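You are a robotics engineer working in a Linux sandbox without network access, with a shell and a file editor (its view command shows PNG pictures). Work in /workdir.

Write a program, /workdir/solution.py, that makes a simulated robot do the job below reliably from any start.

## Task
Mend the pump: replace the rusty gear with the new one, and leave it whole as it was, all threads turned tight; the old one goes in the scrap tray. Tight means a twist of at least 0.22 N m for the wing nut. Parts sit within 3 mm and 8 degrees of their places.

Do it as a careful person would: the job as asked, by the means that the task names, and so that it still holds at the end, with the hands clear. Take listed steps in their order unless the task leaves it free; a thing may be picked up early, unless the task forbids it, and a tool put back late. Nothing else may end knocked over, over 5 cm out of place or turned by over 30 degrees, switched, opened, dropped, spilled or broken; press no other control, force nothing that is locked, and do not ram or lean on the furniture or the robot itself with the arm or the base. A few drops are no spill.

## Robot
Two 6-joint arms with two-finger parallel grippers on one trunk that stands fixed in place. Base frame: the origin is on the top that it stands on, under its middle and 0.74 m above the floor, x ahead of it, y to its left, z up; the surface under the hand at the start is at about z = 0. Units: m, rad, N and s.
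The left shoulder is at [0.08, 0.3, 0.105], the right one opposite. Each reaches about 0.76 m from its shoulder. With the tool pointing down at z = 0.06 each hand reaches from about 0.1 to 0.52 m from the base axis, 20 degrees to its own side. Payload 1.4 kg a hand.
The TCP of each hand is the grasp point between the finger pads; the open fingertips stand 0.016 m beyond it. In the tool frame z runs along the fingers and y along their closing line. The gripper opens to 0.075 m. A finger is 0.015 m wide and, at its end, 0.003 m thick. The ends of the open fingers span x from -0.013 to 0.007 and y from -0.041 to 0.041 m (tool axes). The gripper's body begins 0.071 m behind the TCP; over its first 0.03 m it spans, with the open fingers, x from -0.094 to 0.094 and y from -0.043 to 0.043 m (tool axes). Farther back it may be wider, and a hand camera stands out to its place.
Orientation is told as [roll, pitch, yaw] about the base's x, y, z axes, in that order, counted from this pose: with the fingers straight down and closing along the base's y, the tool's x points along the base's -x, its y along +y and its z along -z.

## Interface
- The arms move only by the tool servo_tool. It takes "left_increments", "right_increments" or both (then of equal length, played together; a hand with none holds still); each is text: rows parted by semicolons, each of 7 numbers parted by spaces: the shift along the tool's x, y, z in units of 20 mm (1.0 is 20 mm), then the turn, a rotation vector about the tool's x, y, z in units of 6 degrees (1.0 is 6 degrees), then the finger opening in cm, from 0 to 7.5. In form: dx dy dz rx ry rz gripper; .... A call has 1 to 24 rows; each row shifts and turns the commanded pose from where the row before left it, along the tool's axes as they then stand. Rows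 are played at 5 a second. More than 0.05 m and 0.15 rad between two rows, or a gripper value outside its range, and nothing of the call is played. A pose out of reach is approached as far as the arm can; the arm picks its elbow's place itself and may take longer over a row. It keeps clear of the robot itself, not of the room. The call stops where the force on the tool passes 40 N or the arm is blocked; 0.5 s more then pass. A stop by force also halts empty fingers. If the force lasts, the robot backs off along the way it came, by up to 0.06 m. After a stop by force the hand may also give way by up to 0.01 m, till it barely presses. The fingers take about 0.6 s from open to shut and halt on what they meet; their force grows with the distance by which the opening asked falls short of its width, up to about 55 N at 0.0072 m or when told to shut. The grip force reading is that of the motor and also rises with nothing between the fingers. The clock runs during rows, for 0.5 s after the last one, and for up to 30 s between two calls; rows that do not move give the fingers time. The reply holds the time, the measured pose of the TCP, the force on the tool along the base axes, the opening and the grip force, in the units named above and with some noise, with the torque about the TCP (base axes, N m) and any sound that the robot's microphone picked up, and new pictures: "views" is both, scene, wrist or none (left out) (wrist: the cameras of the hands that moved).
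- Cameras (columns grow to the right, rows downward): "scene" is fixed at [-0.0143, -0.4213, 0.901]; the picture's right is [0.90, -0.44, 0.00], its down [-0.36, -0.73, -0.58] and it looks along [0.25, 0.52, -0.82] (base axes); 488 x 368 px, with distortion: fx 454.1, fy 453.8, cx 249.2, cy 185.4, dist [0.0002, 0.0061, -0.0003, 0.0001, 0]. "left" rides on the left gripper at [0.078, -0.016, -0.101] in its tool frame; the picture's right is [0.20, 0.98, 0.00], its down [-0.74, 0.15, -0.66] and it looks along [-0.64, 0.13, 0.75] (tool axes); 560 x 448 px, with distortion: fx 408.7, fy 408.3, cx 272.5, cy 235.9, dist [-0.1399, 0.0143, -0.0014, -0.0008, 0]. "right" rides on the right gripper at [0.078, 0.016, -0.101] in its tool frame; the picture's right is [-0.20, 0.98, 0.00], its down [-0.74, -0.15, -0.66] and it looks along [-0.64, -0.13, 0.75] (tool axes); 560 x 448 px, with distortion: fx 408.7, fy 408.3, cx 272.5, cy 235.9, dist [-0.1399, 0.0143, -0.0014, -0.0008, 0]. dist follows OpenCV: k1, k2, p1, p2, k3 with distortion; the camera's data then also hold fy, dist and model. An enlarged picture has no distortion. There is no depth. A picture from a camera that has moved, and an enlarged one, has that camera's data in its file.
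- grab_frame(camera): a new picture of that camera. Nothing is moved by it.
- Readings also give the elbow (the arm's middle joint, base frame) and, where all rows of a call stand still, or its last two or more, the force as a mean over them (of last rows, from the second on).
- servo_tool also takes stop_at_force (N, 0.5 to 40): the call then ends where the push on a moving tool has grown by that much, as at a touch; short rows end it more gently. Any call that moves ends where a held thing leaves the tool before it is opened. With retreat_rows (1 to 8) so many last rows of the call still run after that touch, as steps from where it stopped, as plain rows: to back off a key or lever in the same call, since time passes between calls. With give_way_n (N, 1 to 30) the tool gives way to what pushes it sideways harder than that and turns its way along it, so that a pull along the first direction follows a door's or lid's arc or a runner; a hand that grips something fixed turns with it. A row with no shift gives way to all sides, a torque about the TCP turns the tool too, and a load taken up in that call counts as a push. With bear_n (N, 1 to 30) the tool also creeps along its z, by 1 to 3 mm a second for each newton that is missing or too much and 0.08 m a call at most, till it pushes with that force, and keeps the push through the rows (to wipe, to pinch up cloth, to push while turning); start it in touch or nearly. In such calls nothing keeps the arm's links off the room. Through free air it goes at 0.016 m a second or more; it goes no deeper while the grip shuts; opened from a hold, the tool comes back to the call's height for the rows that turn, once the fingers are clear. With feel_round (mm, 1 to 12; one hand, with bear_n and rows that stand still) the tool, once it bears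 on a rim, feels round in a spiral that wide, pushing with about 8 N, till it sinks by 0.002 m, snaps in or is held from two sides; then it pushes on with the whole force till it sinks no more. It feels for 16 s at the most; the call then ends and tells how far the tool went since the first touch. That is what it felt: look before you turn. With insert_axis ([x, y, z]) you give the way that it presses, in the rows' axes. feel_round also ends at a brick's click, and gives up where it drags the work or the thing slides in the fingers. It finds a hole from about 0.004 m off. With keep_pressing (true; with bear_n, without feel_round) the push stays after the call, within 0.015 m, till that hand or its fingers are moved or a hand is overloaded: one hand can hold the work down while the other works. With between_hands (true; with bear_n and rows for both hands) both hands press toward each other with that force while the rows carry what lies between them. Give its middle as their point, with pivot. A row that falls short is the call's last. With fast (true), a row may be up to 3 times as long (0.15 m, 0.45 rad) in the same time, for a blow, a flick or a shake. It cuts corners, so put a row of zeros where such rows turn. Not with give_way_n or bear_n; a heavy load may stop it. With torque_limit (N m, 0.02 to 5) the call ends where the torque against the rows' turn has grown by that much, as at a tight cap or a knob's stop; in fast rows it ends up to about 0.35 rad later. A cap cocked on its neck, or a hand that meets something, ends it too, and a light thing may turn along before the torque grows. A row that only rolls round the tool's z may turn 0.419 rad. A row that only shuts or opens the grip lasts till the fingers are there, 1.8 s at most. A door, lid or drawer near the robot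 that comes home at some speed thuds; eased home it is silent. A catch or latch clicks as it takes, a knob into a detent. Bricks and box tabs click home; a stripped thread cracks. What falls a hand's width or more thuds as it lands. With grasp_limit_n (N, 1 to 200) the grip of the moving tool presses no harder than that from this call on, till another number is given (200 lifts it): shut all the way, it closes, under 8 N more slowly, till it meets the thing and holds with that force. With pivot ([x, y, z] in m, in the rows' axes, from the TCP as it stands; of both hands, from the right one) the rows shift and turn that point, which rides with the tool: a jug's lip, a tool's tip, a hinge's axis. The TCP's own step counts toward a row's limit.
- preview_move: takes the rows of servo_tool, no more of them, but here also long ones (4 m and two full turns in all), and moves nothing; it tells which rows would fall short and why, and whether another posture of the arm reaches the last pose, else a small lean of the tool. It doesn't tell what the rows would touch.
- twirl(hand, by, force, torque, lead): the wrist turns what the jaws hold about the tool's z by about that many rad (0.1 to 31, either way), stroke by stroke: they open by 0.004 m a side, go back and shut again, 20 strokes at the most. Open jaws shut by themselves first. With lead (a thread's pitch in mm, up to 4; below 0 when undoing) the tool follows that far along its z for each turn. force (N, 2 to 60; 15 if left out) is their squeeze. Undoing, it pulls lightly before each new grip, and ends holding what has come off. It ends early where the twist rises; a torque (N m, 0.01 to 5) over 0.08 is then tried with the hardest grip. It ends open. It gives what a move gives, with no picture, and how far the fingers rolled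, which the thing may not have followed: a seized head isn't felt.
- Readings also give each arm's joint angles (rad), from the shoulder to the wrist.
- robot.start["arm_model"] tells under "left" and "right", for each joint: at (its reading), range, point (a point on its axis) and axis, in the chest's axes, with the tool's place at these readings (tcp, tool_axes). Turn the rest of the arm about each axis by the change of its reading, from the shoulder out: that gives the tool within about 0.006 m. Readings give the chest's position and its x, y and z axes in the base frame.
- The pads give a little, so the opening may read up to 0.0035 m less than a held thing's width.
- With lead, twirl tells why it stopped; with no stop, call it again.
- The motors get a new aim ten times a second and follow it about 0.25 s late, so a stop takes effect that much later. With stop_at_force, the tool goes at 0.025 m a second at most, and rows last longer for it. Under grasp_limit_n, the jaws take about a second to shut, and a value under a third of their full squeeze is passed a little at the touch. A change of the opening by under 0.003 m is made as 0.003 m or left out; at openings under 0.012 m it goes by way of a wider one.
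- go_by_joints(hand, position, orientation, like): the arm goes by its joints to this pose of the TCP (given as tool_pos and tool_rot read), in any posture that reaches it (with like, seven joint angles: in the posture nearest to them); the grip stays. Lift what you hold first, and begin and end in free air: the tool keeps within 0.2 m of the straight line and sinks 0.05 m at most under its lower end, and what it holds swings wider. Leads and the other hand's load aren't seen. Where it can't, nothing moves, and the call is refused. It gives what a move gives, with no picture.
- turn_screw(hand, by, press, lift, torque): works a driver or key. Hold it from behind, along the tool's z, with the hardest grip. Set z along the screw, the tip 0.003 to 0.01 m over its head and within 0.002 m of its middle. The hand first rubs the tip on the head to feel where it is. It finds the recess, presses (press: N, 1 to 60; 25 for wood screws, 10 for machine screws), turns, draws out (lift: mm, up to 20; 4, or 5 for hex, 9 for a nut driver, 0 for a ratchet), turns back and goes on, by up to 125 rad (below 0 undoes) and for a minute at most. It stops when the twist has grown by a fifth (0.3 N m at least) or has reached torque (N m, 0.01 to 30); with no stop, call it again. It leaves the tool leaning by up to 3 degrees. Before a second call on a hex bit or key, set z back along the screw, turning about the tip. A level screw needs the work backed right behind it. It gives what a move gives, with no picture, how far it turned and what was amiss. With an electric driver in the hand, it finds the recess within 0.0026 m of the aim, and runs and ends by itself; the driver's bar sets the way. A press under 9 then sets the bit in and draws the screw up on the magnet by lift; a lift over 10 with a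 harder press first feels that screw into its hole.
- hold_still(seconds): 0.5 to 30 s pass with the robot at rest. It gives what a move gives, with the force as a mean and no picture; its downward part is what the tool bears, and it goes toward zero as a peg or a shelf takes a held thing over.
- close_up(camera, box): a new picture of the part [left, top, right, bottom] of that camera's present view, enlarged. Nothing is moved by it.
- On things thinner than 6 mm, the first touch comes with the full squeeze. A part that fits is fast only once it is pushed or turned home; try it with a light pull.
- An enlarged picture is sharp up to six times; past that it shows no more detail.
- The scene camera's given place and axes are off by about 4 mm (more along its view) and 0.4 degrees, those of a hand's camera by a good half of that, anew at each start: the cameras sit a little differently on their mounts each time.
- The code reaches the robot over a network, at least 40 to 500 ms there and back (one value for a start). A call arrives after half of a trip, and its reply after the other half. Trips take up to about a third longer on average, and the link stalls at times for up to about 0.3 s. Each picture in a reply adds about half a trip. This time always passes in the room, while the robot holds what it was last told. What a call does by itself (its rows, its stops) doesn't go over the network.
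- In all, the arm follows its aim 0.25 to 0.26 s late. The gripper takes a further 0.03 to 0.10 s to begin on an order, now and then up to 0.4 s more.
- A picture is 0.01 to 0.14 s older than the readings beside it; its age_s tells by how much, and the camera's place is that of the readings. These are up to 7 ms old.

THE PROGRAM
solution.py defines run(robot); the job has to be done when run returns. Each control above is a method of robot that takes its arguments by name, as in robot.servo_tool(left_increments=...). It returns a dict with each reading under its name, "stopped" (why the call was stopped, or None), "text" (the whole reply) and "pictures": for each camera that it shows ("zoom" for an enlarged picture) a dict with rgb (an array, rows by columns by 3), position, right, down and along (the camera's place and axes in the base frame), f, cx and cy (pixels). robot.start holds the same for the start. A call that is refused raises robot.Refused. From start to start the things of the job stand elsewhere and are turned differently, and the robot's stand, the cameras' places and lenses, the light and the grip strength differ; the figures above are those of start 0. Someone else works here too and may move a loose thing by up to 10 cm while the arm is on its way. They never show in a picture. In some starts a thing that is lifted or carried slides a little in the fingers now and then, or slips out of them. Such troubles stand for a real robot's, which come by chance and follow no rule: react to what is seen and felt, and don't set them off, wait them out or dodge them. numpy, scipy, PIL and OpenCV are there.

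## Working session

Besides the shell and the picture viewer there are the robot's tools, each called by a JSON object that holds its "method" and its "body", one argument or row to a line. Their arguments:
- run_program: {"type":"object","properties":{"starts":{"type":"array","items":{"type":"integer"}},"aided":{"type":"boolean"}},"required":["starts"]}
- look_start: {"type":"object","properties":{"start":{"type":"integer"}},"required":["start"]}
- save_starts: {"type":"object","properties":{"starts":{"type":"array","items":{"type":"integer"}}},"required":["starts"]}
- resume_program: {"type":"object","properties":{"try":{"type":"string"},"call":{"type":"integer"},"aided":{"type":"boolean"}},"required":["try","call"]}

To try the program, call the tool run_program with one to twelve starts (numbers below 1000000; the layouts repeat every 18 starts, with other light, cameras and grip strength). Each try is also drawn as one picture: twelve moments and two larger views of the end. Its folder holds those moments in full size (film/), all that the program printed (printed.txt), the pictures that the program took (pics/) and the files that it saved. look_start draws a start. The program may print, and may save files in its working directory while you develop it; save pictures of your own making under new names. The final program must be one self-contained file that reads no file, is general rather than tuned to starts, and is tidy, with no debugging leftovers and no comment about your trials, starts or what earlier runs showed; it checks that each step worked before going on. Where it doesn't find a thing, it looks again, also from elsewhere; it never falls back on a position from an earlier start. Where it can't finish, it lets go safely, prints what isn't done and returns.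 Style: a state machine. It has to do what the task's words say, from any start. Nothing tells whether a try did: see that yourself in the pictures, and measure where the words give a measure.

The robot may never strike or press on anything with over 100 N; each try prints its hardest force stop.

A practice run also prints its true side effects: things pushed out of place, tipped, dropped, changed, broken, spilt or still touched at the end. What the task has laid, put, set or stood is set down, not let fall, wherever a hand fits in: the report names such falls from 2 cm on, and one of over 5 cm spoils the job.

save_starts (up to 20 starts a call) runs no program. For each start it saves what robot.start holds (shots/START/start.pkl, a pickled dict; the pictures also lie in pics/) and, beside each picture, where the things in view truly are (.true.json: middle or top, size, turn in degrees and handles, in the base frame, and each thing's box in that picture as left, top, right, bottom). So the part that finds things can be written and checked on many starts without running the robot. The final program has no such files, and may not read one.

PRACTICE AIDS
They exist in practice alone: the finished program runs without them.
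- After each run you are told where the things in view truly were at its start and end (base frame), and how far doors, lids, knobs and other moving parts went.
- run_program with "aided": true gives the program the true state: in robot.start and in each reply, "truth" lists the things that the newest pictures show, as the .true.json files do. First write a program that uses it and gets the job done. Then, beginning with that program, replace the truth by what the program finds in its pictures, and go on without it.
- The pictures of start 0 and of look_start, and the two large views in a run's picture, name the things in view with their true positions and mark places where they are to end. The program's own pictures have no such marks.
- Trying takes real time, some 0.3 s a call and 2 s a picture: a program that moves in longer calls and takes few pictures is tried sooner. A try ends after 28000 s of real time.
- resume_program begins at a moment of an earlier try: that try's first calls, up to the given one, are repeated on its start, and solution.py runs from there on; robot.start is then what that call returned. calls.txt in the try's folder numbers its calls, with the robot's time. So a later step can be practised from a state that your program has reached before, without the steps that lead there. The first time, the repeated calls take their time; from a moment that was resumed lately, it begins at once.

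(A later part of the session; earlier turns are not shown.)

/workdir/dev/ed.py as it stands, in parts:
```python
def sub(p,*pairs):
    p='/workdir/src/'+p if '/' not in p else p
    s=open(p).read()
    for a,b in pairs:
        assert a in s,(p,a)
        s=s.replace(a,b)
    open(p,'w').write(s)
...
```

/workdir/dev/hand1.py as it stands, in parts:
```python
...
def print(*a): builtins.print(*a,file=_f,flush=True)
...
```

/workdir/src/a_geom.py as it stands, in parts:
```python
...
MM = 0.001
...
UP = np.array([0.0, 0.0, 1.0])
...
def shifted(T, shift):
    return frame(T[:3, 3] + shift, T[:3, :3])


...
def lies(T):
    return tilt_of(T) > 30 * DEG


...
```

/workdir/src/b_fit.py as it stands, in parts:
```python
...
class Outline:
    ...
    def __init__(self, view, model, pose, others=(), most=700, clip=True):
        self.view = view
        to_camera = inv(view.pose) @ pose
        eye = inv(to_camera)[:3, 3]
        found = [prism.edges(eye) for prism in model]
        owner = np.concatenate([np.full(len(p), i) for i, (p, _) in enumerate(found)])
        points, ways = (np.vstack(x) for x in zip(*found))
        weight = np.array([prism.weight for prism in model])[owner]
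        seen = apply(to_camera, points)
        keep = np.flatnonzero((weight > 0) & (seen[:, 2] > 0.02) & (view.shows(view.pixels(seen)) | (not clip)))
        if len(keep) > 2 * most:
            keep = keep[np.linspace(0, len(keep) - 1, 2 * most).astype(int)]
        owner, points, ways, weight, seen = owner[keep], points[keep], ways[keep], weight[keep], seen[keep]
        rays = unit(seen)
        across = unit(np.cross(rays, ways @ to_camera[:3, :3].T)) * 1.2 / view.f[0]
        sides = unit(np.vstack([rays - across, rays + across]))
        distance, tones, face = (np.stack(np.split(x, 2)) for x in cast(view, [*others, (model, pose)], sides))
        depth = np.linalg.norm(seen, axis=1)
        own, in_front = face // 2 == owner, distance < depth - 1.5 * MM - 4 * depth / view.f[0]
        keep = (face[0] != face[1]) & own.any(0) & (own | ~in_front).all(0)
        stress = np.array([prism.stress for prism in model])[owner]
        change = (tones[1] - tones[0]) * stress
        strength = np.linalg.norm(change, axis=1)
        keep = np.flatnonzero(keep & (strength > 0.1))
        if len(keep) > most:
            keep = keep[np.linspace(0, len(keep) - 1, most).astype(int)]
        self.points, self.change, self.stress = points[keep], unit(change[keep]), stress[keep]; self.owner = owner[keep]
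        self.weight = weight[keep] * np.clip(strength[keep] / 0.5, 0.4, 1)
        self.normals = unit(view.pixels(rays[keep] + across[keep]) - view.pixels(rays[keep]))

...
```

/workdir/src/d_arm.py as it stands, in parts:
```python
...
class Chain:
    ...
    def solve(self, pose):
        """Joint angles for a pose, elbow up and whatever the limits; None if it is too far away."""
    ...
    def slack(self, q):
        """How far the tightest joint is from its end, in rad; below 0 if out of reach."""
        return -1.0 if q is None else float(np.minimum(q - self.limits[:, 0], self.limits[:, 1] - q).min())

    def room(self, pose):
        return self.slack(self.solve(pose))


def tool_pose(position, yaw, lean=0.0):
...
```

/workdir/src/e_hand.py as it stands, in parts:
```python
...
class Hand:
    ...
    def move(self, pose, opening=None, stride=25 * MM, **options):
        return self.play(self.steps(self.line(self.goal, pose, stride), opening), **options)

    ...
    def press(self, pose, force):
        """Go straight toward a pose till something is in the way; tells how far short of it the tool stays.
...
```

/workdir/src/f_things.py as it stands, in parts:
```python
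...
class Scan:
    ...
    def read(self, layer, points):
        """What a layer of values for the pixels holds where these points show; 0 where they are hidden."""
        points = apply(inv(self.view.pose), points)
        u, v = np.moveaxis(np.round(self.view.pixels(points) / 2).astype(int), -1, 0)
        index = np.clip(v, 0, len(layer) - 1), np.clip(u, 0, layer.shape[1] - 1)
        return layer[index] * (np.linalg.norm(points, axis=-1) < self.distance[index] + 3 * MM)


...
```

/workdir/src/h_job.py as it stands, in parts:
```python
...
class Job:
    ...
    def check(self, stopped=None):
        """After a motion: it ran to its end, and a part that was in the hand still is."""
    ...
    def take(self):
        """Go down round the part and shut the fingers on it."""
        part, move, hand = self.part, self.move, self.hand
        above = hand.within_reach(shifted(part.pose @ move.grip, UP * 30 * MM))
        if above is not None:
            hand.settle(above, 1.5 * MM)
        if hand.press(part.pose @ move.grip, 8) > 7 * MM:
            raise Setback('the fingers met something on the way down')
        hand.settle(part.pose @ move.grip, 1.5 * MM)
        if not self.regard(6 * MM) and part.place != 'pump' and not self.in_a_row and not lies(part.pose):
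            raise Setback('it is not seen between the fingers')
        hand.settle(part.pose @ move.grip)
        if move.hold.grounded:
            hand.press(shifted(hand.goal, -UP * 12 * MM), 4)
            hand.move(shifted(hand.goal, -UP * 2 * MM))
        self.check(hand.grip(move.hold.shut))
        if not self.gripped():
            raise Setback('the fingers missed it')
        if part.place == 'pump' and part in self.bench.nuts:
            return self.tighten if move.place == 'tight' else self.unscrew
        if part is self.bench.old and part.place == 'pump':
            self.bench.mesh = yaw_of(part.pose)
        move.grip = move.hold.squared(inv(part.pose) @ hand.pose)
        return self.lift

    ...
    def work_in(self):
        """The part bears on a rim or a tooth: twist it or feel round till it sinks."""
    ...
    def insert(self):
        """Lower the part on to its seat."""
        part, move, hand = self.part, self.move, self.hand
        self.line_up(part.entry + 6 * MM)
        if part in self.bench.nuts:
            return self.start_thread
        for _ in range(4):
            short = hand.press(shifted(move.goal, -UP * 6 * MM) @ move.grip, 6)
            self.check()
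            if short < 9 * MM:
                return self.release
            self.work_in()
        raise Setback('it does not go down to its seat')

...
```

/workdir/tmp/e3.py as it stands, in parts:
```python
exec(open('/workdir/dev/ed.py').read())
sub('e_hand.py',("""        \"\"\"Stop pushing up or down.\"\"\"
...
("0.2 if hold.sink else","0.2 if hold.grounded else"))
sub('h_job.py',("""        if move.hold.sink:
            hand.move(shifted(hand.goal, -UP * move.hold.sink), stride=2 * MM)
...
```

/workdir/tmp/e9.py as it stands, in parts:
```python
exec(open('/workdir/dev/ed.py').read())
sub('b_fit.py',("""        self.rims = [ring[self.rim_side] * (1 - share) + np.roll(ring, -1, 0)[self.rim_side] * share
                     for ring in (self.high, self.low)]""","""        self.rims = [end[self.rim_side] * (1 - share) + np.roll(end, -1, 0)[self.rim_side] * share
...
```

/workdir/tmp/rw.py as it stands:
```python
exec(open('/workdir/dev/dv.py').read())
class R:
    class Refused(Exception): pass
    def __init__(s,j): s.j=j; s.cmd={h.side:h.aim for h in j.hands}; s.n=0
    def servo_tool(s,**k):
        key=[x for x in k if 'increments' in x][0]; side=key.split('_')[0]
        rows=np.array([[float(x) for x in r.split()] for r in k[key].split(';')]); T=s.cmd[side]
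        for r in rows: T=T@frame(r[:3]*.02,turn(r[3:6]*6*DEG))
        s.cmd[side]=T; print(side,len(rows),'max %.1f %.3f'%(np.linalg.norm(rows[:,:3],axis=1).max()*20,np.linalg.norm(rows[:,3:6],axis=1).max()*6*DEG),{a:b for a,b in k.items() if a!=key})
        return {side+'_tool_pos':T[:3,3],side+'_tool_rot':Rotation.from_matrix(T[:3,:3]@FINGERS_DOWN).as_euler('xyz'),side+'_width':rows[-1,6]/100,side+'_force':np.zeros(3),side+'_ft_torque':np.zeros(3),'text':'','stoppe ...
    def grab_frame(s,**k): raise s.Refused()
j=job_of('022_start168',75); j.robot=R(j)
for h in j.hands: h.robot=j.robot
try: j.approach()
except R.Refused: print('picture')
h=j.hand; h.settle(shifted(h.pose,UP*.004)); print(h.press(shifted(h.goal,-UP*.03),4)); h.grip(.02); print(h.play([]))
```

```bash
cd /workdir; cat src/g_bench.py
```

```text
# ---------------------------------------------------------------- the bench: what is where, and how to move it

class Relief:
    """How high things stand over the table, grown by several margins."""
    MARGINS = np.array([2, 4, 8, 14, 22]) * MM

    def __init__(self, heights):
        self.heights, self.bare = heights, depth_in(heights == 0)
        self.levels = np.stack([grown(heights, margin) + margin for margin in self.MARGINS], -1)
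        self.levels[..., -1] = np.maximum(self.levels[..., -1], 42 * MM)

    def clearance(self, points):
        """The widest margin that these points keep; 0 if they keep none."""
        return np.r_[0, self.MARGINS][(points[:, 2:] > self.levels[cells(points)]).all(0).sum()]


class Move:
    """A part to be taken by a hand with a grip, and put at a place in a pose like rest, for the onward hand."""

    def __init__(self, part, hand, hold, grip, place='table', rest=np.eye(4)):
        self.part, self.hand, self.hold, self.grip = part, hand, hold, grip
        self.place, self.rest, self.onward = place, rest, hand
        self.goal, self.cost = None, np.inf

    def allows(self, rest):
        """Whether the hand comes from above and keeps off the table while it holds the part in this pose."""
        tool = rest @ self.grip
        return tool[2, 2] < -0.4 and abs(tool[2, 1]) < 0.4 and apply(tool, hand_shell(self.hold.opening))[:, 2].min() > 2.5 * MM

    def rightings(self, pose):
        """Poses in which to let go of a part taken from this one so that it ends more upright, each with its cost."""
        part = self.part
        for number, rest in enumerate(part.rests[:max(part.rest_at(pose), 1)]):
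            axis = unit(np.cross(UP, (rest @ self.grip)[:3, 2]))
            tips = np.arange(6 * DEG, part.tip + DEG, 6 * DEG) if lies(pose) and not number else []
            for tip, tipped in [(0, rest), *((tip, part.standing(turn(axis * tip))) for tip in tips)]:
                if self.allows(tipped):
                    yield 6 * tip + 4 * (number > 0), tipped
                    break


def gear(name, colour, model, lying=None):
    holds = [Hold(12, 22, (0, 0, 53)), Hold(12, 25, (0, 0, 54), 6), Hold(35, 52, (0, 0, 29), 9), Hold(35, 44, (0, 0, 29), 3)]
    tumbles = [about_y(tilt * DEG) @ about_z(TOOTH / 2) for tilt in (90, 114, 61, 180)]
    return Part(name, model, (colour, 34, 32, TOOTH), (IDLER, 17.4, 37.4, 63), holds, tumbles, lying=lying)


def wear_plate():
    holds = [Hold(56, 75, (0, 0, 6.8)), *(Hold(56, 68, (x, 0, 6.8)) for x in (0, -25, 25, -50, 50))]
    return Part('wear plate', plate_model(), (ORANGE, 100, 8, np.pi), (0, 55, 103, 109), holds, sag=4)


def cover():
    holds = [Hold(56, 75, (0, 0, 9)), Hold(56, 75, (0, 0, 11), 6), *(Hold(56, 68, (x, 0, 15)) for x in (0, -25, 25, -50, 50)),
             *(Hold(22, 44, (0, y, 11), 5, about_x(np.pi / 2)) for y in (-21, 21))]
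    tumbles = [about(angle * DEG) for about in (about_y, about_x) for angle in (-90, 90)] + [about_x(np.pi)]
    return Part('cover', cover_model(), (ALLOY, 100, 22, 2 * np.pi), (0, 63, 103, 109), holds, tumbles,
                lying=tumbled_cover_model(), tip=6, sag=5)


def washer(x):
    holds = [Hold(22, 40, (0, 0, 6.8)), Hold(22, 30, (0, 0, 4), 4)]
    glossy = washer_model((62, 62, 74), (25, 25, 30), stress=(0.7, 1.9, 1.5))
    return Part('washer', washer_model(BLACK), ((46, 46, 57), 22, 6, 0), (x, 85, 103, 109), holds, [about_y(np.pi / 2)],
                loose=glossy, tip=42)


def wing_nut(x):
    holds = [Hold(16, 48, (0, 0, 7)), Hold(16, 26, (0, 0, 7)),
             *(Hold(37.5, 50, (0, 0, 15.5), 5, about_z(yaw * DEG), grounded=True) for yaw in (70, 90, 110))]
    tumbles = [about_x(tilt * DEG) @ about_z(roll * DEG) for tilt, roll in ((90, -20), (90, 20), (118, 0))]
    return Part('wing nut', nut_model(), (BRASS, 24, 10, np.pi), (x, 93, 103, 109), holds, tumbles, tip=42)


class Bench:
    def __init__(self, hands):
        self.hands = hands
        self.old = gear('rusty gear', RUST, gear_model(RUST, (75, 38, 12)))
        self.new = gear('new gear', GREY, gear_model(GREY, MIRRORED, stress=(0.7, 1.5, 1.5), mirrors=True),
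                        gear_model((140, 135, 137), stress=(0.25, 3, 2)))
        self.plate, self.cover = wear_plate(), cover()
        self.washers, self.nuts = list(map(washer, STUDS)), list(map(wing_nut, STUDS))
        self.new.place = 'table'
        self.stack = [self.plate, self.cover, *self.washers, *self.nuts]
        self.parts = [self.old, self.new, *self.stack]
        self.tight = set()
        self.tray = Thing('scrap tray', tray_model(), (YELLOW, 120, 20, np.pi))
        self.casing = body_model()
        self.pump = Thing('pump', self.landmark(), (RED, 110, 35, 2 * np.pi))
        self.leaflet = Thing('leaflet', leaflet_model(), (PAPER, 260, 130, 2 * np.pi))
        self.mesh = 0.0
        self.free = np.zeros(GRID.shape[:2], bool)

    def firm(self):
        """The parts on the pump that look the same each time."""
        return [part for part in (self.plate, self.cover, *self.washers) if part.place == 'pump' and not self.proud(part)]

    def proud(self, part):
        """Whether a part on the pump stands higher than its seat."""
        return part.pose is not None and (part.pose - part.seat)[2, 3] > 3 * MM

    def landmark(self):
        return self.casing + [prism.moved(part.seat) for part in self.firm() for prism in part.model]

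    def bodies(self, *without):
        """Models and poses of all that is known."""
        known = [(thing.model_at(thing.pose), thing.pose) for thing in (self.leaflet, self.tray, *self.parts)
                 if thing.pose is not None and thing not in without]
        return known + ([] if self.pump in without or self.pump.pose is None else [(self.casing, self.pump.pose)])

    def seat(self, part):
        return self.pump.pose @ part.seat

    def sight(self, hand):
        """Set a hand's errors right by its view of the pump."""
        return hand.sight(self.landmark(), self.pump.pose, self.bodies(self.pump, *self.firm()))

    def note_table(self, view):
        scan = Scan(view, self.bodies())
        self.free |= scan.read(scan.table, GRID)

    def spot_on_pump(self, part, view):
        """Fit a part over its seat, at whatever height and turn it has there."""
        others, seat, tries = [(model, shifted(pose, -UP * 2 * MM)) for model, pose in self.bodies(part)], self.seat(part), []
        turns = np.arange(0, part.period, 12 * DEG) if part.spins else [0.0]
        for angle, height in itertools.product(turns, np.arange(0, part.entry - seat[2, 3], 7 * MM)):
            poses = [seat @ flat(0, 0, height + z * MM, angle) for z in range(-3, 4)]
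            tries += zip(Outline(view, part.model, poses[3], others, 260).scores(poses, 2), poses)
        starts = [pose for _, pose in sorted(tries, key=lambda found: -found[0])[:2]] + [part.pose] * (part.place == 'pump')
        fits = [refine(view, part.model, start, spread((0.7, 0.7, 2), (0.5, 0.5, 8)), part.middle, others, (8, 5, 3, 2.5))
                for start in starts]
        return max((fit for fit in fits if (fit.pose - seat)[2, 3] > -2 * MM), key=lambda fit: fit.evidence,
                   default=Fit(seat, 0.0, 0, np.eye(6)))

    def find(self, thing, views):
        """Look for a thing: on its seat if it was last near that, else first where it was and on open table."""
        likely = 0.15 + 0.85 * (thing is self.tray or depth_in(grown(self.free, 15 * MM) > 0) > 15 * MM)
        likely = likely + np.any([near(pose[:3, 3], 0.13) for pose in thing.failures], 0)
        likely = likely * (heights_of(self.bodies(self.pump, self.tray, *self.parts)) < 20 * MM)
        if thing is not self.tray and any(norm((pose - self.seat(thing))[:2, 3]) < 50 * MM for pose in thing.failures):
            fit = max((self.spot_on_pump(thing, view) for view in views), key=lambda fit: fit.evidence)
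            if thing.shown_by(fit):
                thing.pose, thing.place = flat(*self.seat(thing)[:2, 3], fit.pose[2, 3], yaw_of(fit.pose)), 'pump'
                return True
        if thing is self.old and any(map(self.shows_scrap, views)):
            thing.pose, thing.place = shifted(self.tray.pose, UP * 4 * MM), 'tray'
            return True
        thing.pose = thing.seek(views, self.bodies(thing), likely)
        if thing is self.plate and thing.pose is not None and thing.failures and thing.pose[:3, 0] @ thing.failures[0][:3, 0] < 0:
            thing.pose = thing.pose @ flat(0, 0, 0, np.pi)
        return thing.pose is not None

    def shows_scrap(self, view):
        """Whether there is a patch of rust in the tray."""
        if self.tray.pose is None:
            return False
        scan = Scan(view, self.bodies(self.tray, self.old))
        rusty = (np.abs(scan.tones - self.old.colour) < (0.9, 0.1, 0.3)).all(-1)
        inside = (np.abs(apply(inv(self.tray.pose), GRID)[..., :2]) < (0.07, 0.05)).all(-1)
        return scan.read(rusty, GRID[inside] + UP * 30 * MM).sum() * CELL ** 2 > (18 * MM) ** 2

    def find_leaflet(self, views):
        """The leaflet is tall and easily brushed. Look for it behind the pump, where it faces the robot."""
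        front = self.pump.pose @ flat(0, 0, 0, np.pi * (self.pump.pose[:3, 1] @ self.pump.pose[:3, 3] < 0))
        fits = [self.leaflet.spot(view, front @ flat(aside, 0.25), self.bodies(self.leaflet), 0.07, np.arange(-20, 21, 4) * DEG,
                                  spread((15, 15, 3), (1, 1, 5))) for view in views for aside in (-0.1, 0, 0.1)]
        fit = max(fits, key=lambda fit: fit.evidence)
        self.leaflet.pose = fit.pose if fit.score > 0.36 and fit.edges > 150 else None

    def strays(self):
        """The loose parts that lie or lean on other things, the highest first."""
        heights = {part: apply(part.pose, part.middle)[2] - apply(part.resting(part.pose), part.middle)[2]
                   for part in self.parts if part.place == 'table'}
        return [part for part in sorted(heights, key=heights.get, reverse=True) if heights[part] > 3 * MM]

    def relief(self, *without):
        """Known things as they are. Where the table was never seen, something stands that is taller the wider it is."""
        standing = [part for part in self.parts if part.place == 'hand']
        self.free |= grown(heights_of(self.bodies(*standing)), 12 * MM) > 0
        depth = depth_in(grown(depth_in(~self.free) > 10 * MM, 15 * MM) > 0)
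        robot = [([solid(disc(0, 0, 50), 0, 80, BLACK), solid(disc(0, 0, 44), 0, 500, BLACK)], np.eye(4))]
        robot += [([solid(disc(0, 0, 94), 0, 130, BLACK)], frame(hand.chain.base)) for hand in self.hands]
        unknown = np.where(depth > 0, np.clip(2.2 * depth - 30 * MM, 30 * MM, 0.3), 0)
        return Relief(np.maximum(heights_of(self.bodies(*without, *standing) + robot), unknown))

    # ---- planning

    def way_out(self, move, pose, place):
        """The tool's poses from where a part stands at that place till it is clear of it."""
        part = move.part
        rise = {'pump': part.clear + 3 * MM - pose[2, 3], 'tray': 45 * MM, 'table': 25 * MM}[place]
        poses = [pose @ move.grip, shifted(pose, UP * (rise + part.sag)) @ move.grip]
        if place == 'pump' and part in self.nuts:
            first = move.hand.chain.bearing(pose[:3, 3]) - heading(poses[0])
            poses[1:] = [nudged(poses[0], np.r_[UP * z, UP * (first + angle * DEG)], pose[:3, 3])
                         for angle, z in ((-90, 8 * MM), (-45, 8 * MM), (0, 8 * MM), (45, 8 * MM), (90, rise))]
            eased = [move.hand.within_reach(pose, 9, 0) for pose in poses]
            poses = [pose if other is None else other for pose, other in zip(poses, eased)]
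        return poses

    def strain(self, move, pose, place, relief):
        """How awkward it is to take or put a part at this pose; inf if it can't be done."""
        poses, points = self.way_out(move, pose, place), hand_shell(move.hold.thickness + 7 * MM, move.hold.opening)
        angles, points = move.hand.angles_for(poses[0]), apply(poses[0], points)
        bottom = apply(pose, move.part.shell)[:, 2].min()
        points[:, 2] += max(-bottom, 0)
        if move.part.place == 'hand':
            points[:, 2] += np.clip(bottom + 3 * MM - points[:, 2].min(), 0, 8 * MM)
        if move.hand.chain.slack(angles) < ROOM or not relief.clearance(points) or not relief.clearance(move.hand.bulk(angles)):
            return np.inf
        room, roomy = move.hand.room(*poses), relief.clearance(points + UP * (points[:, 2:] < 45 * MM) * 22 * MM)
        lean, cramp = np.pi - min(map(tilt_of, poses)), 5 * MM / max(roomy, MM)
        if place == 'pump' and move.part in self.nuts:
            cramp = 20 * max(norm((pose[:3, 3] - move.hand.chain.base)[:2]) - 0.36, 0)
        return np.inf if room < ROOM else 0.04 / room + 3 * lean + 0.2 * angles[5] ** 2 + cramp

    def strain_to_right(self, moves, pose, relief):
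        """How awkward it is to take a part, lying so, with the best of these moves that right it."""
        return min([9] + [cost + self.strain(move, pose, 'table', relief) for cost, move in moves])

    def spots(self, move, relief):
        """Places for a part, each with its cost, the cheapest first."""
        part = move.part
        if move.place == 'pump':
            return [(0.0, self.seat(part)[:3, 3])]
        if move.place == 'tray':
            return [(abs(x) * 10, apply(self.tray.pose, (x, 0, 4 * MM))) for x in (0, -0.025, 0.025)]
        points = GRID[::8, ::8][relief.bare[::8, ::8] > 28 * MM + np.ptp(part.shell[:, 1]) / 2]
        costs = 2 * np.linalg.norm(points - part.pose[:3, 3] * (1, 1, 0), axis=1)
        for hand in (move.hand, move.onward):
            out = points - hand.chain.base
            costs += 8 * np.maximum(np.abs(np.linalg.norm(out, axis=1) - 0.28) - 0.06, 0) + 20 * np.maximum(0.06 - out[:, 0], 0)
        return [(costs[i], points[i]) for i in np.argsort(costs)[:60]]

    def poses_at(self, move, point):
        """A part's poses at a point that leave the hand turned this way or that."""
        part, bearing = move.part, move.hand.chain.bearing(point)
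        facing = bearing - heading(move.rest @ move.grip)
        if move.place != 'pump':
            yaws = facing + np.arange(-105, 106, 35) * DEG
        elif part in self.nuts:
            yaws = [facing + np.pi / 2]
        elif part.round:
            yaws = facing + np.arange(-108, 109, 18) * DEG
            yaws = self.meshing(yaws) if part is self.new else yaws
        else:
            yaws = [yaw_of(self.pump.pose)]
        return [frame(point, about_z(yaw)) @ move.rest for yaw in yaws]

    def meshing(self, yaw):
        """The nearest turn at which the new gear's teeth stand as the old one's did."""
        return yaw + wrap(self.mesh - yaw, TOOTH)

    def aim(self, move, relief):
        """Choose where a move is to end; tells whether there is such a place."""
        part, move.goal, move.cost, found, sequels = move.part, None, np.inf, 0, []
        if move.place == 'table' and part.rest_at(move.rest):
            moves = [Move(part, hand, hold, grip) for _, hold, grip in part.grips(move.rest, part.holds[1:5]) for hand in self.hands]
            sequels = [(cost, other) for other in moves if other.allows(move.rest) for cost, _ in other.rightings(move.rest)]
        for cost, point in self.spots(move, relief):
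            poses = [pose for pose in self.poses_at(move, point)
                     if move.place != 'table' or relief.bare[cells(apply(pose, part.shell))].min() > 26 * MM]
            costs = [cost + self.strain(move, pose, move.place, relief) for pose in poses]
            if sequels:
                costs = [cost + (cost < move.cost and self.strain_to_right(sequels, pose, relief)) for cost, pose in zip(costs, poses)]
            if min(costs, default=np.inf) < move.cost:
                move.goal, move.cost = poses[int(np.argmin(costs))], min(costs)
            found += move.goal is not None
            if found > 5:
                break
        return move.goal is not None

    def picks(self, part, holds, relief):
        """The easiest move of each kind that takes a part from where it is, with its cost."""
        picks = {}
        for hand, (kind, hold, grip) in itertools.product(self.hands, part.grips(part.pose, holds)):
            move = Move(part, hand, hold, grip)
            cost = self.strain(move, part.pose, part.place, relief) + 0.1 * holds.index(hold)
            cost += 3 * sum(norm(gap(part.pose @ grip, tool)[3:]) < 20 * DEG for tool in part.foiled)
            if cost < picks.get((hand, kind), (np.inf,))[0]:
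                points = apply(grip, hand_shell(hold.thickness + 2 * MM))
                if all(prism.clearance(points).min() > 0 for prism in part.model):
                    picks[hand, kind] = cost, move
        return sorted(picks.values(), key=lambda pick: pick[0])

    def endings(self, pick, place):
        """Where and how a part that is taken so may be put on its way to a place, each with its cost."""
        part = pick.part
        as_it_is = part.standing(part.resting(part.pose)[:3, :3]) if lies(part.pose) else np.eye(4)
        if place == 'tray' or pick.hold is part.holds[0]:
            yield 0, place, as_it_is
        for cost, rest in pick.rightings(part.pose):
            yield 10 + cost, 'table', rest
        if lies(part.pose) and pick.allows(as_it_is):
            yield 21, 'table', as_it_is

    def plan(self, part, place):
        """The least awkward move that brings a part to a place or, where none does, nearer to it by way of the table."""
        relief, target = self.relief(part), (self.tray.pose if place == 'tray' else self.seat(part))[:3, 3]
        for holds in [part.holds[:1]] * (not lies(part.pose)) + [part.holds[1:]] * (part.place != 'pump'):
            options = [(cost + extra, Move(part, pick.hand, pick.hold, pick.grip, *ending))
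                       for cost, pick in self.picks(part, holds, relief) for extra, *ending in self.endings(pick, place)]
            best, least, patience = None, np.inf, 16
            for cost, move in sorted(options, key=lambda option: option[0]):
                if place == 'tight':
                    return move
                if move.place != place:
                    move.onward = min(self.hands, key=lambda hand: norm(target - hand.chain.base))
                if cost < least - 0.3 and self.aim(move, relief) and cost + move.cost < least:
                    best, least = move, cost + move.cost
                patience -= best is not None
                if patience < 0:
                    break
            if best:
                return best
        return None

    def make_room(self, part):
        """A move that takes another loose part out of the way of this one, if there is any."""
        outline = apply(part.pose, part.shell[::5])[:, :2]
        gaps = {other: cdist(outline, apply(other.pose, other.shell[::5])[:, :2]).min()
                for other in self.parts if other.place == 'table' and other is not part}
        for other in sorted(gaps, key=gaps.get):
            if gaps[other] < 22 * MM or (gaps[other] < 0.1 and self.picks(part, part.holds, self.relief(part, other))):
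                move = self.plan(other, 'table')
                if move:
                    return move
        return None

    def shoves(self, part, relief):
        """Where to set the fingertips and how to move them so that a loose part gains room, each with that gain."""
        points = apply(part.pose, part.shell)
        floor = max(points[:, 2].min(), 0)

        def room(shift):
            return np.minimum(relief.bare[cells(points + shift)], 60 * MM).mean()

        def jammed(shift):
            return (relief.heights[cells(points + shift)] > points[:, 2] + 2 * MM).mean()

        for yaw, length in itertools.product(np.arange(0, 360, 15) * DEG, (40 * MM, 90 * MM)):
            R = about_z(yaw)
            way, (along, across, _) = R[:, 0] * length, (points[points[:, 2] < floor + 16 * MM] @ R).T
            if max(jammed(way * share) for share in np.linspace(0.1, 1, 10)) <= jammed(0) + 0.02:
                for share in (0.5, 0.3, 0.7):
                    aside = across.min() + share * np.ptp(across)
                    back = along[np.abs(across - aside) < 7 * MM].min(initial=along.max())
                    yield room(way) - room(0) - 0.04 * length - 0.02 * abs(share - 0.5), R @ (back - 12 * MM, aside, floor), way

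    def plan_shove(self, part):
        """A hand, its pose and its way for pushing a loose part to where it has more room; None if there is none."""
        relief, whole, shut, best, most = self.relief(part), self.relief(), hand_shell(0.0), None, -np.inf
        for gain, place, way in sorted(self.shoves(part, relief), key=lambda shove: -shove[0]):
            if gain < max(most, 0):
                break
            for hand, yaw, lean in itertools.product(self.hands, np.arange(0, 360, 30) * DEG, np.array([0, 18, -18, 34]) * DEG):
                start = tool_pose(place + UP * (3 + 6 * abs(np.sin(lean))) * MM, yaw, lean) @ flat(0, 0, -FINGER[0][0] * MM)
                room = hand.room(start, shifted(start, way), shifted(start, UP * 30 * MM))
                merit, points = gain - (0.3 / max(room, ROOM) + 4 * abs(lean)) * MM, apply(start, shut)
                if room > ROOM and merit > most and whole.clearance(points) and all(
                        relief.clearance(points + way * share) for share in np.linspace(0.1, 1, 10)):
                    best, most = (hand, start, way), merit
        return best


class Route:
    """The search for a short way that leaves room for a hand; points lie on the hand and on what it holds."""
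    DEAREST, GIRTH = 25.0, 0.12

    def __init__(self, hand, relief, points):
        self.hand, self.relief, self.points = hand, relief, points

    def kept(self, angles):
        points = np.vstack([apply(self.hand.pose_at(angles), self.points), self.hand.bulk(angles)])
        return max(self.relief.clearance(points), 0.5 * MM)

    def stops(self, angles, other):
        """Postures by which to leave or reach this one: above it, beside it, and drawn back with either roll."""
        hand, pose = self.hand, self.hand.pose_at(angles)
        shifts = [UP * z for z in (15, 35, 60, 100)]
        shifts += [about_z(yaw * DEG) @ (45, 0, z) for yaw in range(0, 360, 45) for z in (0, 35)]
        poses = [hand.within_reach(shifted(pose, shift * MM), inward=0) for shift in shifts]
        drawn = [hand.withdrawn(angles, height, reach) for height in (0.12, 0.17, 0.22) for reach in (np.inf, 0.27, 0.17)]
        drawn += [np.r_[posture[:5], other[5]] for posture in drawn]
        return [hand.angles_for(pose) for pose in poses if pose is not None] + drawn

    def leg(self, start, end):
        """The cost of going evenly between two postures, and rows for it: the less room, the dearer and slower.

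        A hand that has no room at the start may go some way before it gets any.
        """
        share, cost, rows, trapped = 0.0, 0.0, [], True
        while share < 1 and cost < self.DEAREST:
            angles = start + (end - start) * share
            speed, spin = np.linalg.norm((self.hand.chain.forward(angles)[1] @ (end - start)).reshape(2, 3), axis=1) + 1e-9
            kept, length = self.kept(angles), speed + self.GIRTH * spin
            trapped &= kept < MM
            kept = 1.2 * MM if trapped else kept
            step = min(max(1.2 * kept, 3 * MM) / length, 0.12 / max(spin, np.abs(end - start).max()), 1.000001 - share)
            share, cost = share + step, cost + step * length * (Relief.MARGINS[-1] / kept) ** 2
            rows.append(start + (end - start) * min(share, 1))
        return cost + 0.02, rows + [end]

    def rows(self, end):
        """Joint angles for the rows that lead to this posture; None if there is no way."""
        stops = [self.hand.aimed, end]
        for stop in self.stops(*stops) + self.stops(*stops[::-1]):
            if self.kept(stop) > 3 * MM and min(norm(stop - other) for other in stops) > 0.02:
                stops.append(stop)
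        poses = np.array([self.hand.pose_at(stop) for stop in stops])
        cramp = np.array([2 * Relief.MARGINS[-1] ** 2 / self.kept(stop) for stop in stops]) - 0.03
        lengths = cdist(poses[:, :3, 3], poses[:, :3, 3]) + self.GIRTH * cdist(stops, stops, 'chebyshev')
        costs, legs = 1.3 * lengths + cramp + cramp[:, None], {}
        while True:
            totals, before = dijkstra(costs, indices=0, return_predecessors=True)
            if totals[1] >= self.DEAREST:
                return None
            way = [(before[1], 1)]
            while way[0][0] != 0:
                way.insert(0, (before[way[0][0]], way[0][0]))
            if all(leg in legs for leg in way):
                return [angles for leg in way for angles in legs[leg]]
            for a, b in set(way) - set(legs):
                costs[a, b], legs[a, b] = self.leg(stops[a], stops[b])
```

```bash
cd /workdir; cat > tmp/e1.py <<'EOF'
exec(open('/workdir/dev/ed.py').read())
sub('h_job.py',
("        if move.hold.grounded:\n            hand.press(shifted(hand.goal, -UP * 12 * MM), 4)",
 "        if move.hold.grounded and lies(part.pose):\n            hand.press(shifted(hand.goal, -UP * 12 * MM), 4)"),
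("""        for _ in range(4):
            short = hand.press(shifted(move.goal, -UP * 6 * MM) @ move.grip, 6)
            self.check()
            if short < 9 * MM:
                return self.release
            self.work_in()
""","""        for attempt in range(4 if part is self.bench.new else 2):
            if attempt:
                self.work_in()
            short = hand.press(shifted(move.goal, -UP * 6 * MM) @ move.grip, 6)
            self.check()
            if short < 9 * MM:
                return self.release
"""))
sub('b_fit.py',("; self.owner = owner[keep]",""))
sub('d_arm.py',("""
    def room(self, pose):
        return self.slack(self.solve(pose))
""",""))
EOF
python3 tmp/e1.py
cat > tmp/unused.py <<'EOF'
import ast,re,sys,glob
s=''.join(open(f).read() for f in sorted(glob.glob('/workdir/src/[a-y]_*.py')))
t=ast.parse(s)
names=set()
for n in ast.walk(t):
    if isinstance(n,(ast.FunctionDef,ast.ClassDef)): names.add(n.name)
    if isinstance(n,ast.Name) and isinstance(n.ctx,ast.Store): names.add(n.id)
    if isinstance(n,ast.Attribute) and isinstance(n.ctx,ast.Store): names.add(n.attr)
    if isinstance(n,ast.arg): names.add(n.arg)
    if isinstance(n,(ast.Import,ast.ImportFrom)):
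        for a in n.names: names.add(a.asname or a.name)
loads=set()
for n in ast.walk(t):
    if isinstance(n,ast.Name) and isinstance(n.ctx,ast.Load): loads.add(n.id)
    if isinstance(n,ast.Attribute) and isinstance(n.ctx,ast.Load): loads.add(n.attr)
print('never loaded',sorted(names-loads))
# locals unused per function
for f in ast.walk(t):
    if isinstance(f,ast.FunctionDef):
        st={n.id for n in ast.walk(f) if isinstance(n,ast.Name) and isinstance(n.ctx,ast.Store)}|{a.arg for a in f.args.args}
        ld={n.id for n in ast.walk(f) if isinstance(n,ast.Name) and isinstance(n.ctx,ast.Load)}
        u=st-ld-{'_','self'}
        if u: print(f.name,u)
L=[len(l) for l in s.split('\n')]
import collections
print(len(L),[ (k,sum(l>k for l in L)) for k in (120,125,130,135,140)])
EOF
python3 tmp/unused.py; cat dev/dbg.py | head -80; grep -n "chain.room\|mount_score\|\.owner" dev/dbg.py src/*.py tmp/pl3.py tmp/rw.py
```

```text
never loaded ['_', '__len__', 'mount_score']
model_at {'pose'}
set_down {'part'}
2203 [(120, 62), (125, 35), (130, 14), (135, 6), (140, 2)]


import pickle, builtins, time, traceback
np.set_printoptions(precision=4, suppress=True, linewidth=170)
LOG=[]; _f=open('log.txt','w'); JOB=[None]; NCALL=[0]
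def log(*a): builtins.print(*a,file=_f,flush=True)
def save(): pickle.dump(LOG,open('log.pkl','wb'))
def mmd(v): return '['+' '.join('%.1f'%x for x in np.asarray(v)*([1e3]*3+[1/DEG]*3)[:len(v)])+']'
def show(T): return '%s y%.1f t%.1f'%(mmd(T[:3,3]),yaw_of(T)/DEG,np.arccos(abs(T[2,2]).clip(0,1))/DEG)
class Spy:
    def __init__(s,robot): s.r=robot; s.start=robot.start; s.Refused=robot.Refused; s.last=robot.start; s.truth=robot.start.get('truth') or []; s.first={t['name']:t for t in s.truth}
    def __getattr__(s,name):
        def call(**kw):
            NCALL[0]+=1; r=getattr(s.r,name)(**kw); s.last=r
            if 'truth' in r:
                s.truth=r['truth']
                for t in s.truth: s.first.setdefault(t['name'],t)
            return r
        return call
NAMES={'washer':'thick washer','cover':'pump cover'}
def truth_of(part):
    j=JOB[0]; R=j.robot; c=R.first.get('pump cover')
    if c is None or part is None or j.bench.pump.pose is None: return ''
    P=flat(*c['centre'][:2],0,c['yaw']*DEG); D=j.bench.pump.pose@inv(P)
    ts=[t for t in R.truth if t['name']==NAMES.get(part.name,part.name) or (part.name=='rusty gear' and t['name'] in('old gear','rusty gear','worn gear'))]
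    ref=part.pose if part.pose is not None else (part.failures or [None])[-1]
    if not ts or ref is None: return ''
    m=apply(ref,part.middle); t=min(ts,key=lambda t:norm(apply(D,t['centre'])-m))
    dy=wrap(t['yaw']*DEG+yaw_of(D)-yaw_of(ref),part.period or 1e-9)/DEG
    return 'TRUE-est%s dy%.0f tilt%s/%.0f'%(mmd(apply(D,t['centre'])-m),dy,t['tilt'],tilt_of(ref)/DEG)
_play=Hand.play
def play(s,steps,look=False,**kw):
    o={k[:4]:v for k,v in kw.items() if k!='insert_axis'}; r=_play(s,steps,look,**kw); L=s.robot.last
    extra=[l for l in L['text'].split('\n') if not l.startswith(('t:','left_','right_','chest','left joints','right joints','stopped in','head pan'))]
    why=(r or '').replace('stopped in row ','@').replace('the force on the tool changed by as much as was asked','force').replace('(left hand): ','').replace('(right hand): ','').split('; the comm')[0]
    log(' #%d %s t%.0f n%d'%(NCALL[0],s.side[0],L['t'],len(steps)),show(s.pose@frame(R=FINGERS_DOWN)),'lag'+mmd(gap(s.goal,s.pose)[:3]),'F%s Tz%.2f'%(mmd(s.force/1e3),s.torque[2]),'w%.1f/%.0f'%(s.width*1e3,s.opening*1e3),o or '',why[:120],*[e[:200] for e in extra])
    return r
Hand.play=play
_snap=Hand.snapshot
def snap(s):
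    v=_snap(s); j=JOB[0]
    if not(LOG and LOG[-1].get('raw') is s.picture):
        if LOG: LOG[-1].pop('raw',None)
        p=dict(s.picture); p['rgb']=cv2.imencode('.png',p['rgb'])[1]
        LOG.append(dict(call=NCALL[0],side=s.side,raw=s.picture,picture=p,pose=s.pose,read=s.read,width=s.width,mount=s.mount,truth=s.robot.truth,state=j.state,
            things=[(t.pose,getattr(t,'place',None)) for t in (j.bench.pump,j.bench.tray,*j.bench.parts)],part=j.bench.parts.index(j.part) if j.part else None,fits=[]))
    return v
Hand.snapshot=snap
_refine=refine; LAST=[]
def refine(*a,**k):
    f=_refine(*a,**k); LAST.append(f); del LAST[:-6]; return f
def fs(f): return '%.2f/%d'%(f.score,f.edges)
_sight=Hand.sight
def sight(s,*a,**k):
    T=s.pose; ok=_sight(s,*a,**k); LOG[-1]['pose']=s.pose; log('    sight',ok,fs(LAST[-1]),mmd(gap(T,s.pose))); return ok
Hand.sight=sight
QUIET=[0]
def wrapspot(_spot):
    def spot(s,view,pose,*a,**k):
        QUIET[0]+=1; f=_spot(s,view,pose,*a,**k); QUIET[0]-=1
        if not QUIET[0]: log('    spot',s.name,fs(f),mmd(gap(pose,f.pose))); LOG and LOG[-1]['fits'].append((s.name,f.pose))
        return f
    return spot
Thing.spot=wrapspot(Thing.spot); Part.spot=wrapspot(Part.spot)
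_sop=Bench.spot_on_pump
def sop(s,part,view):
    f=_sop(s,part,view); log('    onpump',part.name,fs(f),mmd(gap(s.seat(part),f.pose))); LOG[-1]['fits'].append((part.name,f.pose)); return f
Bench.spot_on_pump=sop
def wrapseek(_seek):
    def seek(s,*a,**k):
        QUIET[0]=1; t=time.process_time(); p=_seek(s,*a,**k); QUIET[0]=0; log('    seek',s.name,None if p is None else show(p)+' T%.0f'%(tilt_of(p)/DEG),'%.1fs'%(time.process_time()-t)); return p
    return seek
Thing.seek=wrapseek(Thing.seek); Part.seek=wrapseek(Part.seek)
_rih=Job.regard_in_hand
def rih(s):
    g=s.move.grip; _rih(s); log('    inhand',fs(max(LAST[-5 if s.part.spins else -3:-2],key=lambda f:f.score)),fs(max(LAST[-2:],key=lambda f:f.score)),mmd(gap(inv(g),inv(s.move.grip))),truth_of(s.part)); LOG[-1]['fits'].append((s.part.name,s.part.pose))
Job.regard_in_hand=rih
class Dumper(pickle.Pickler):
    def reducer_override(s,o):
        n=type(o).__name__
src/e_hand.py:19:        self.mount, self.mount_score = measure_mount(robot.start['pictures'][side], self.read, self.width)
```

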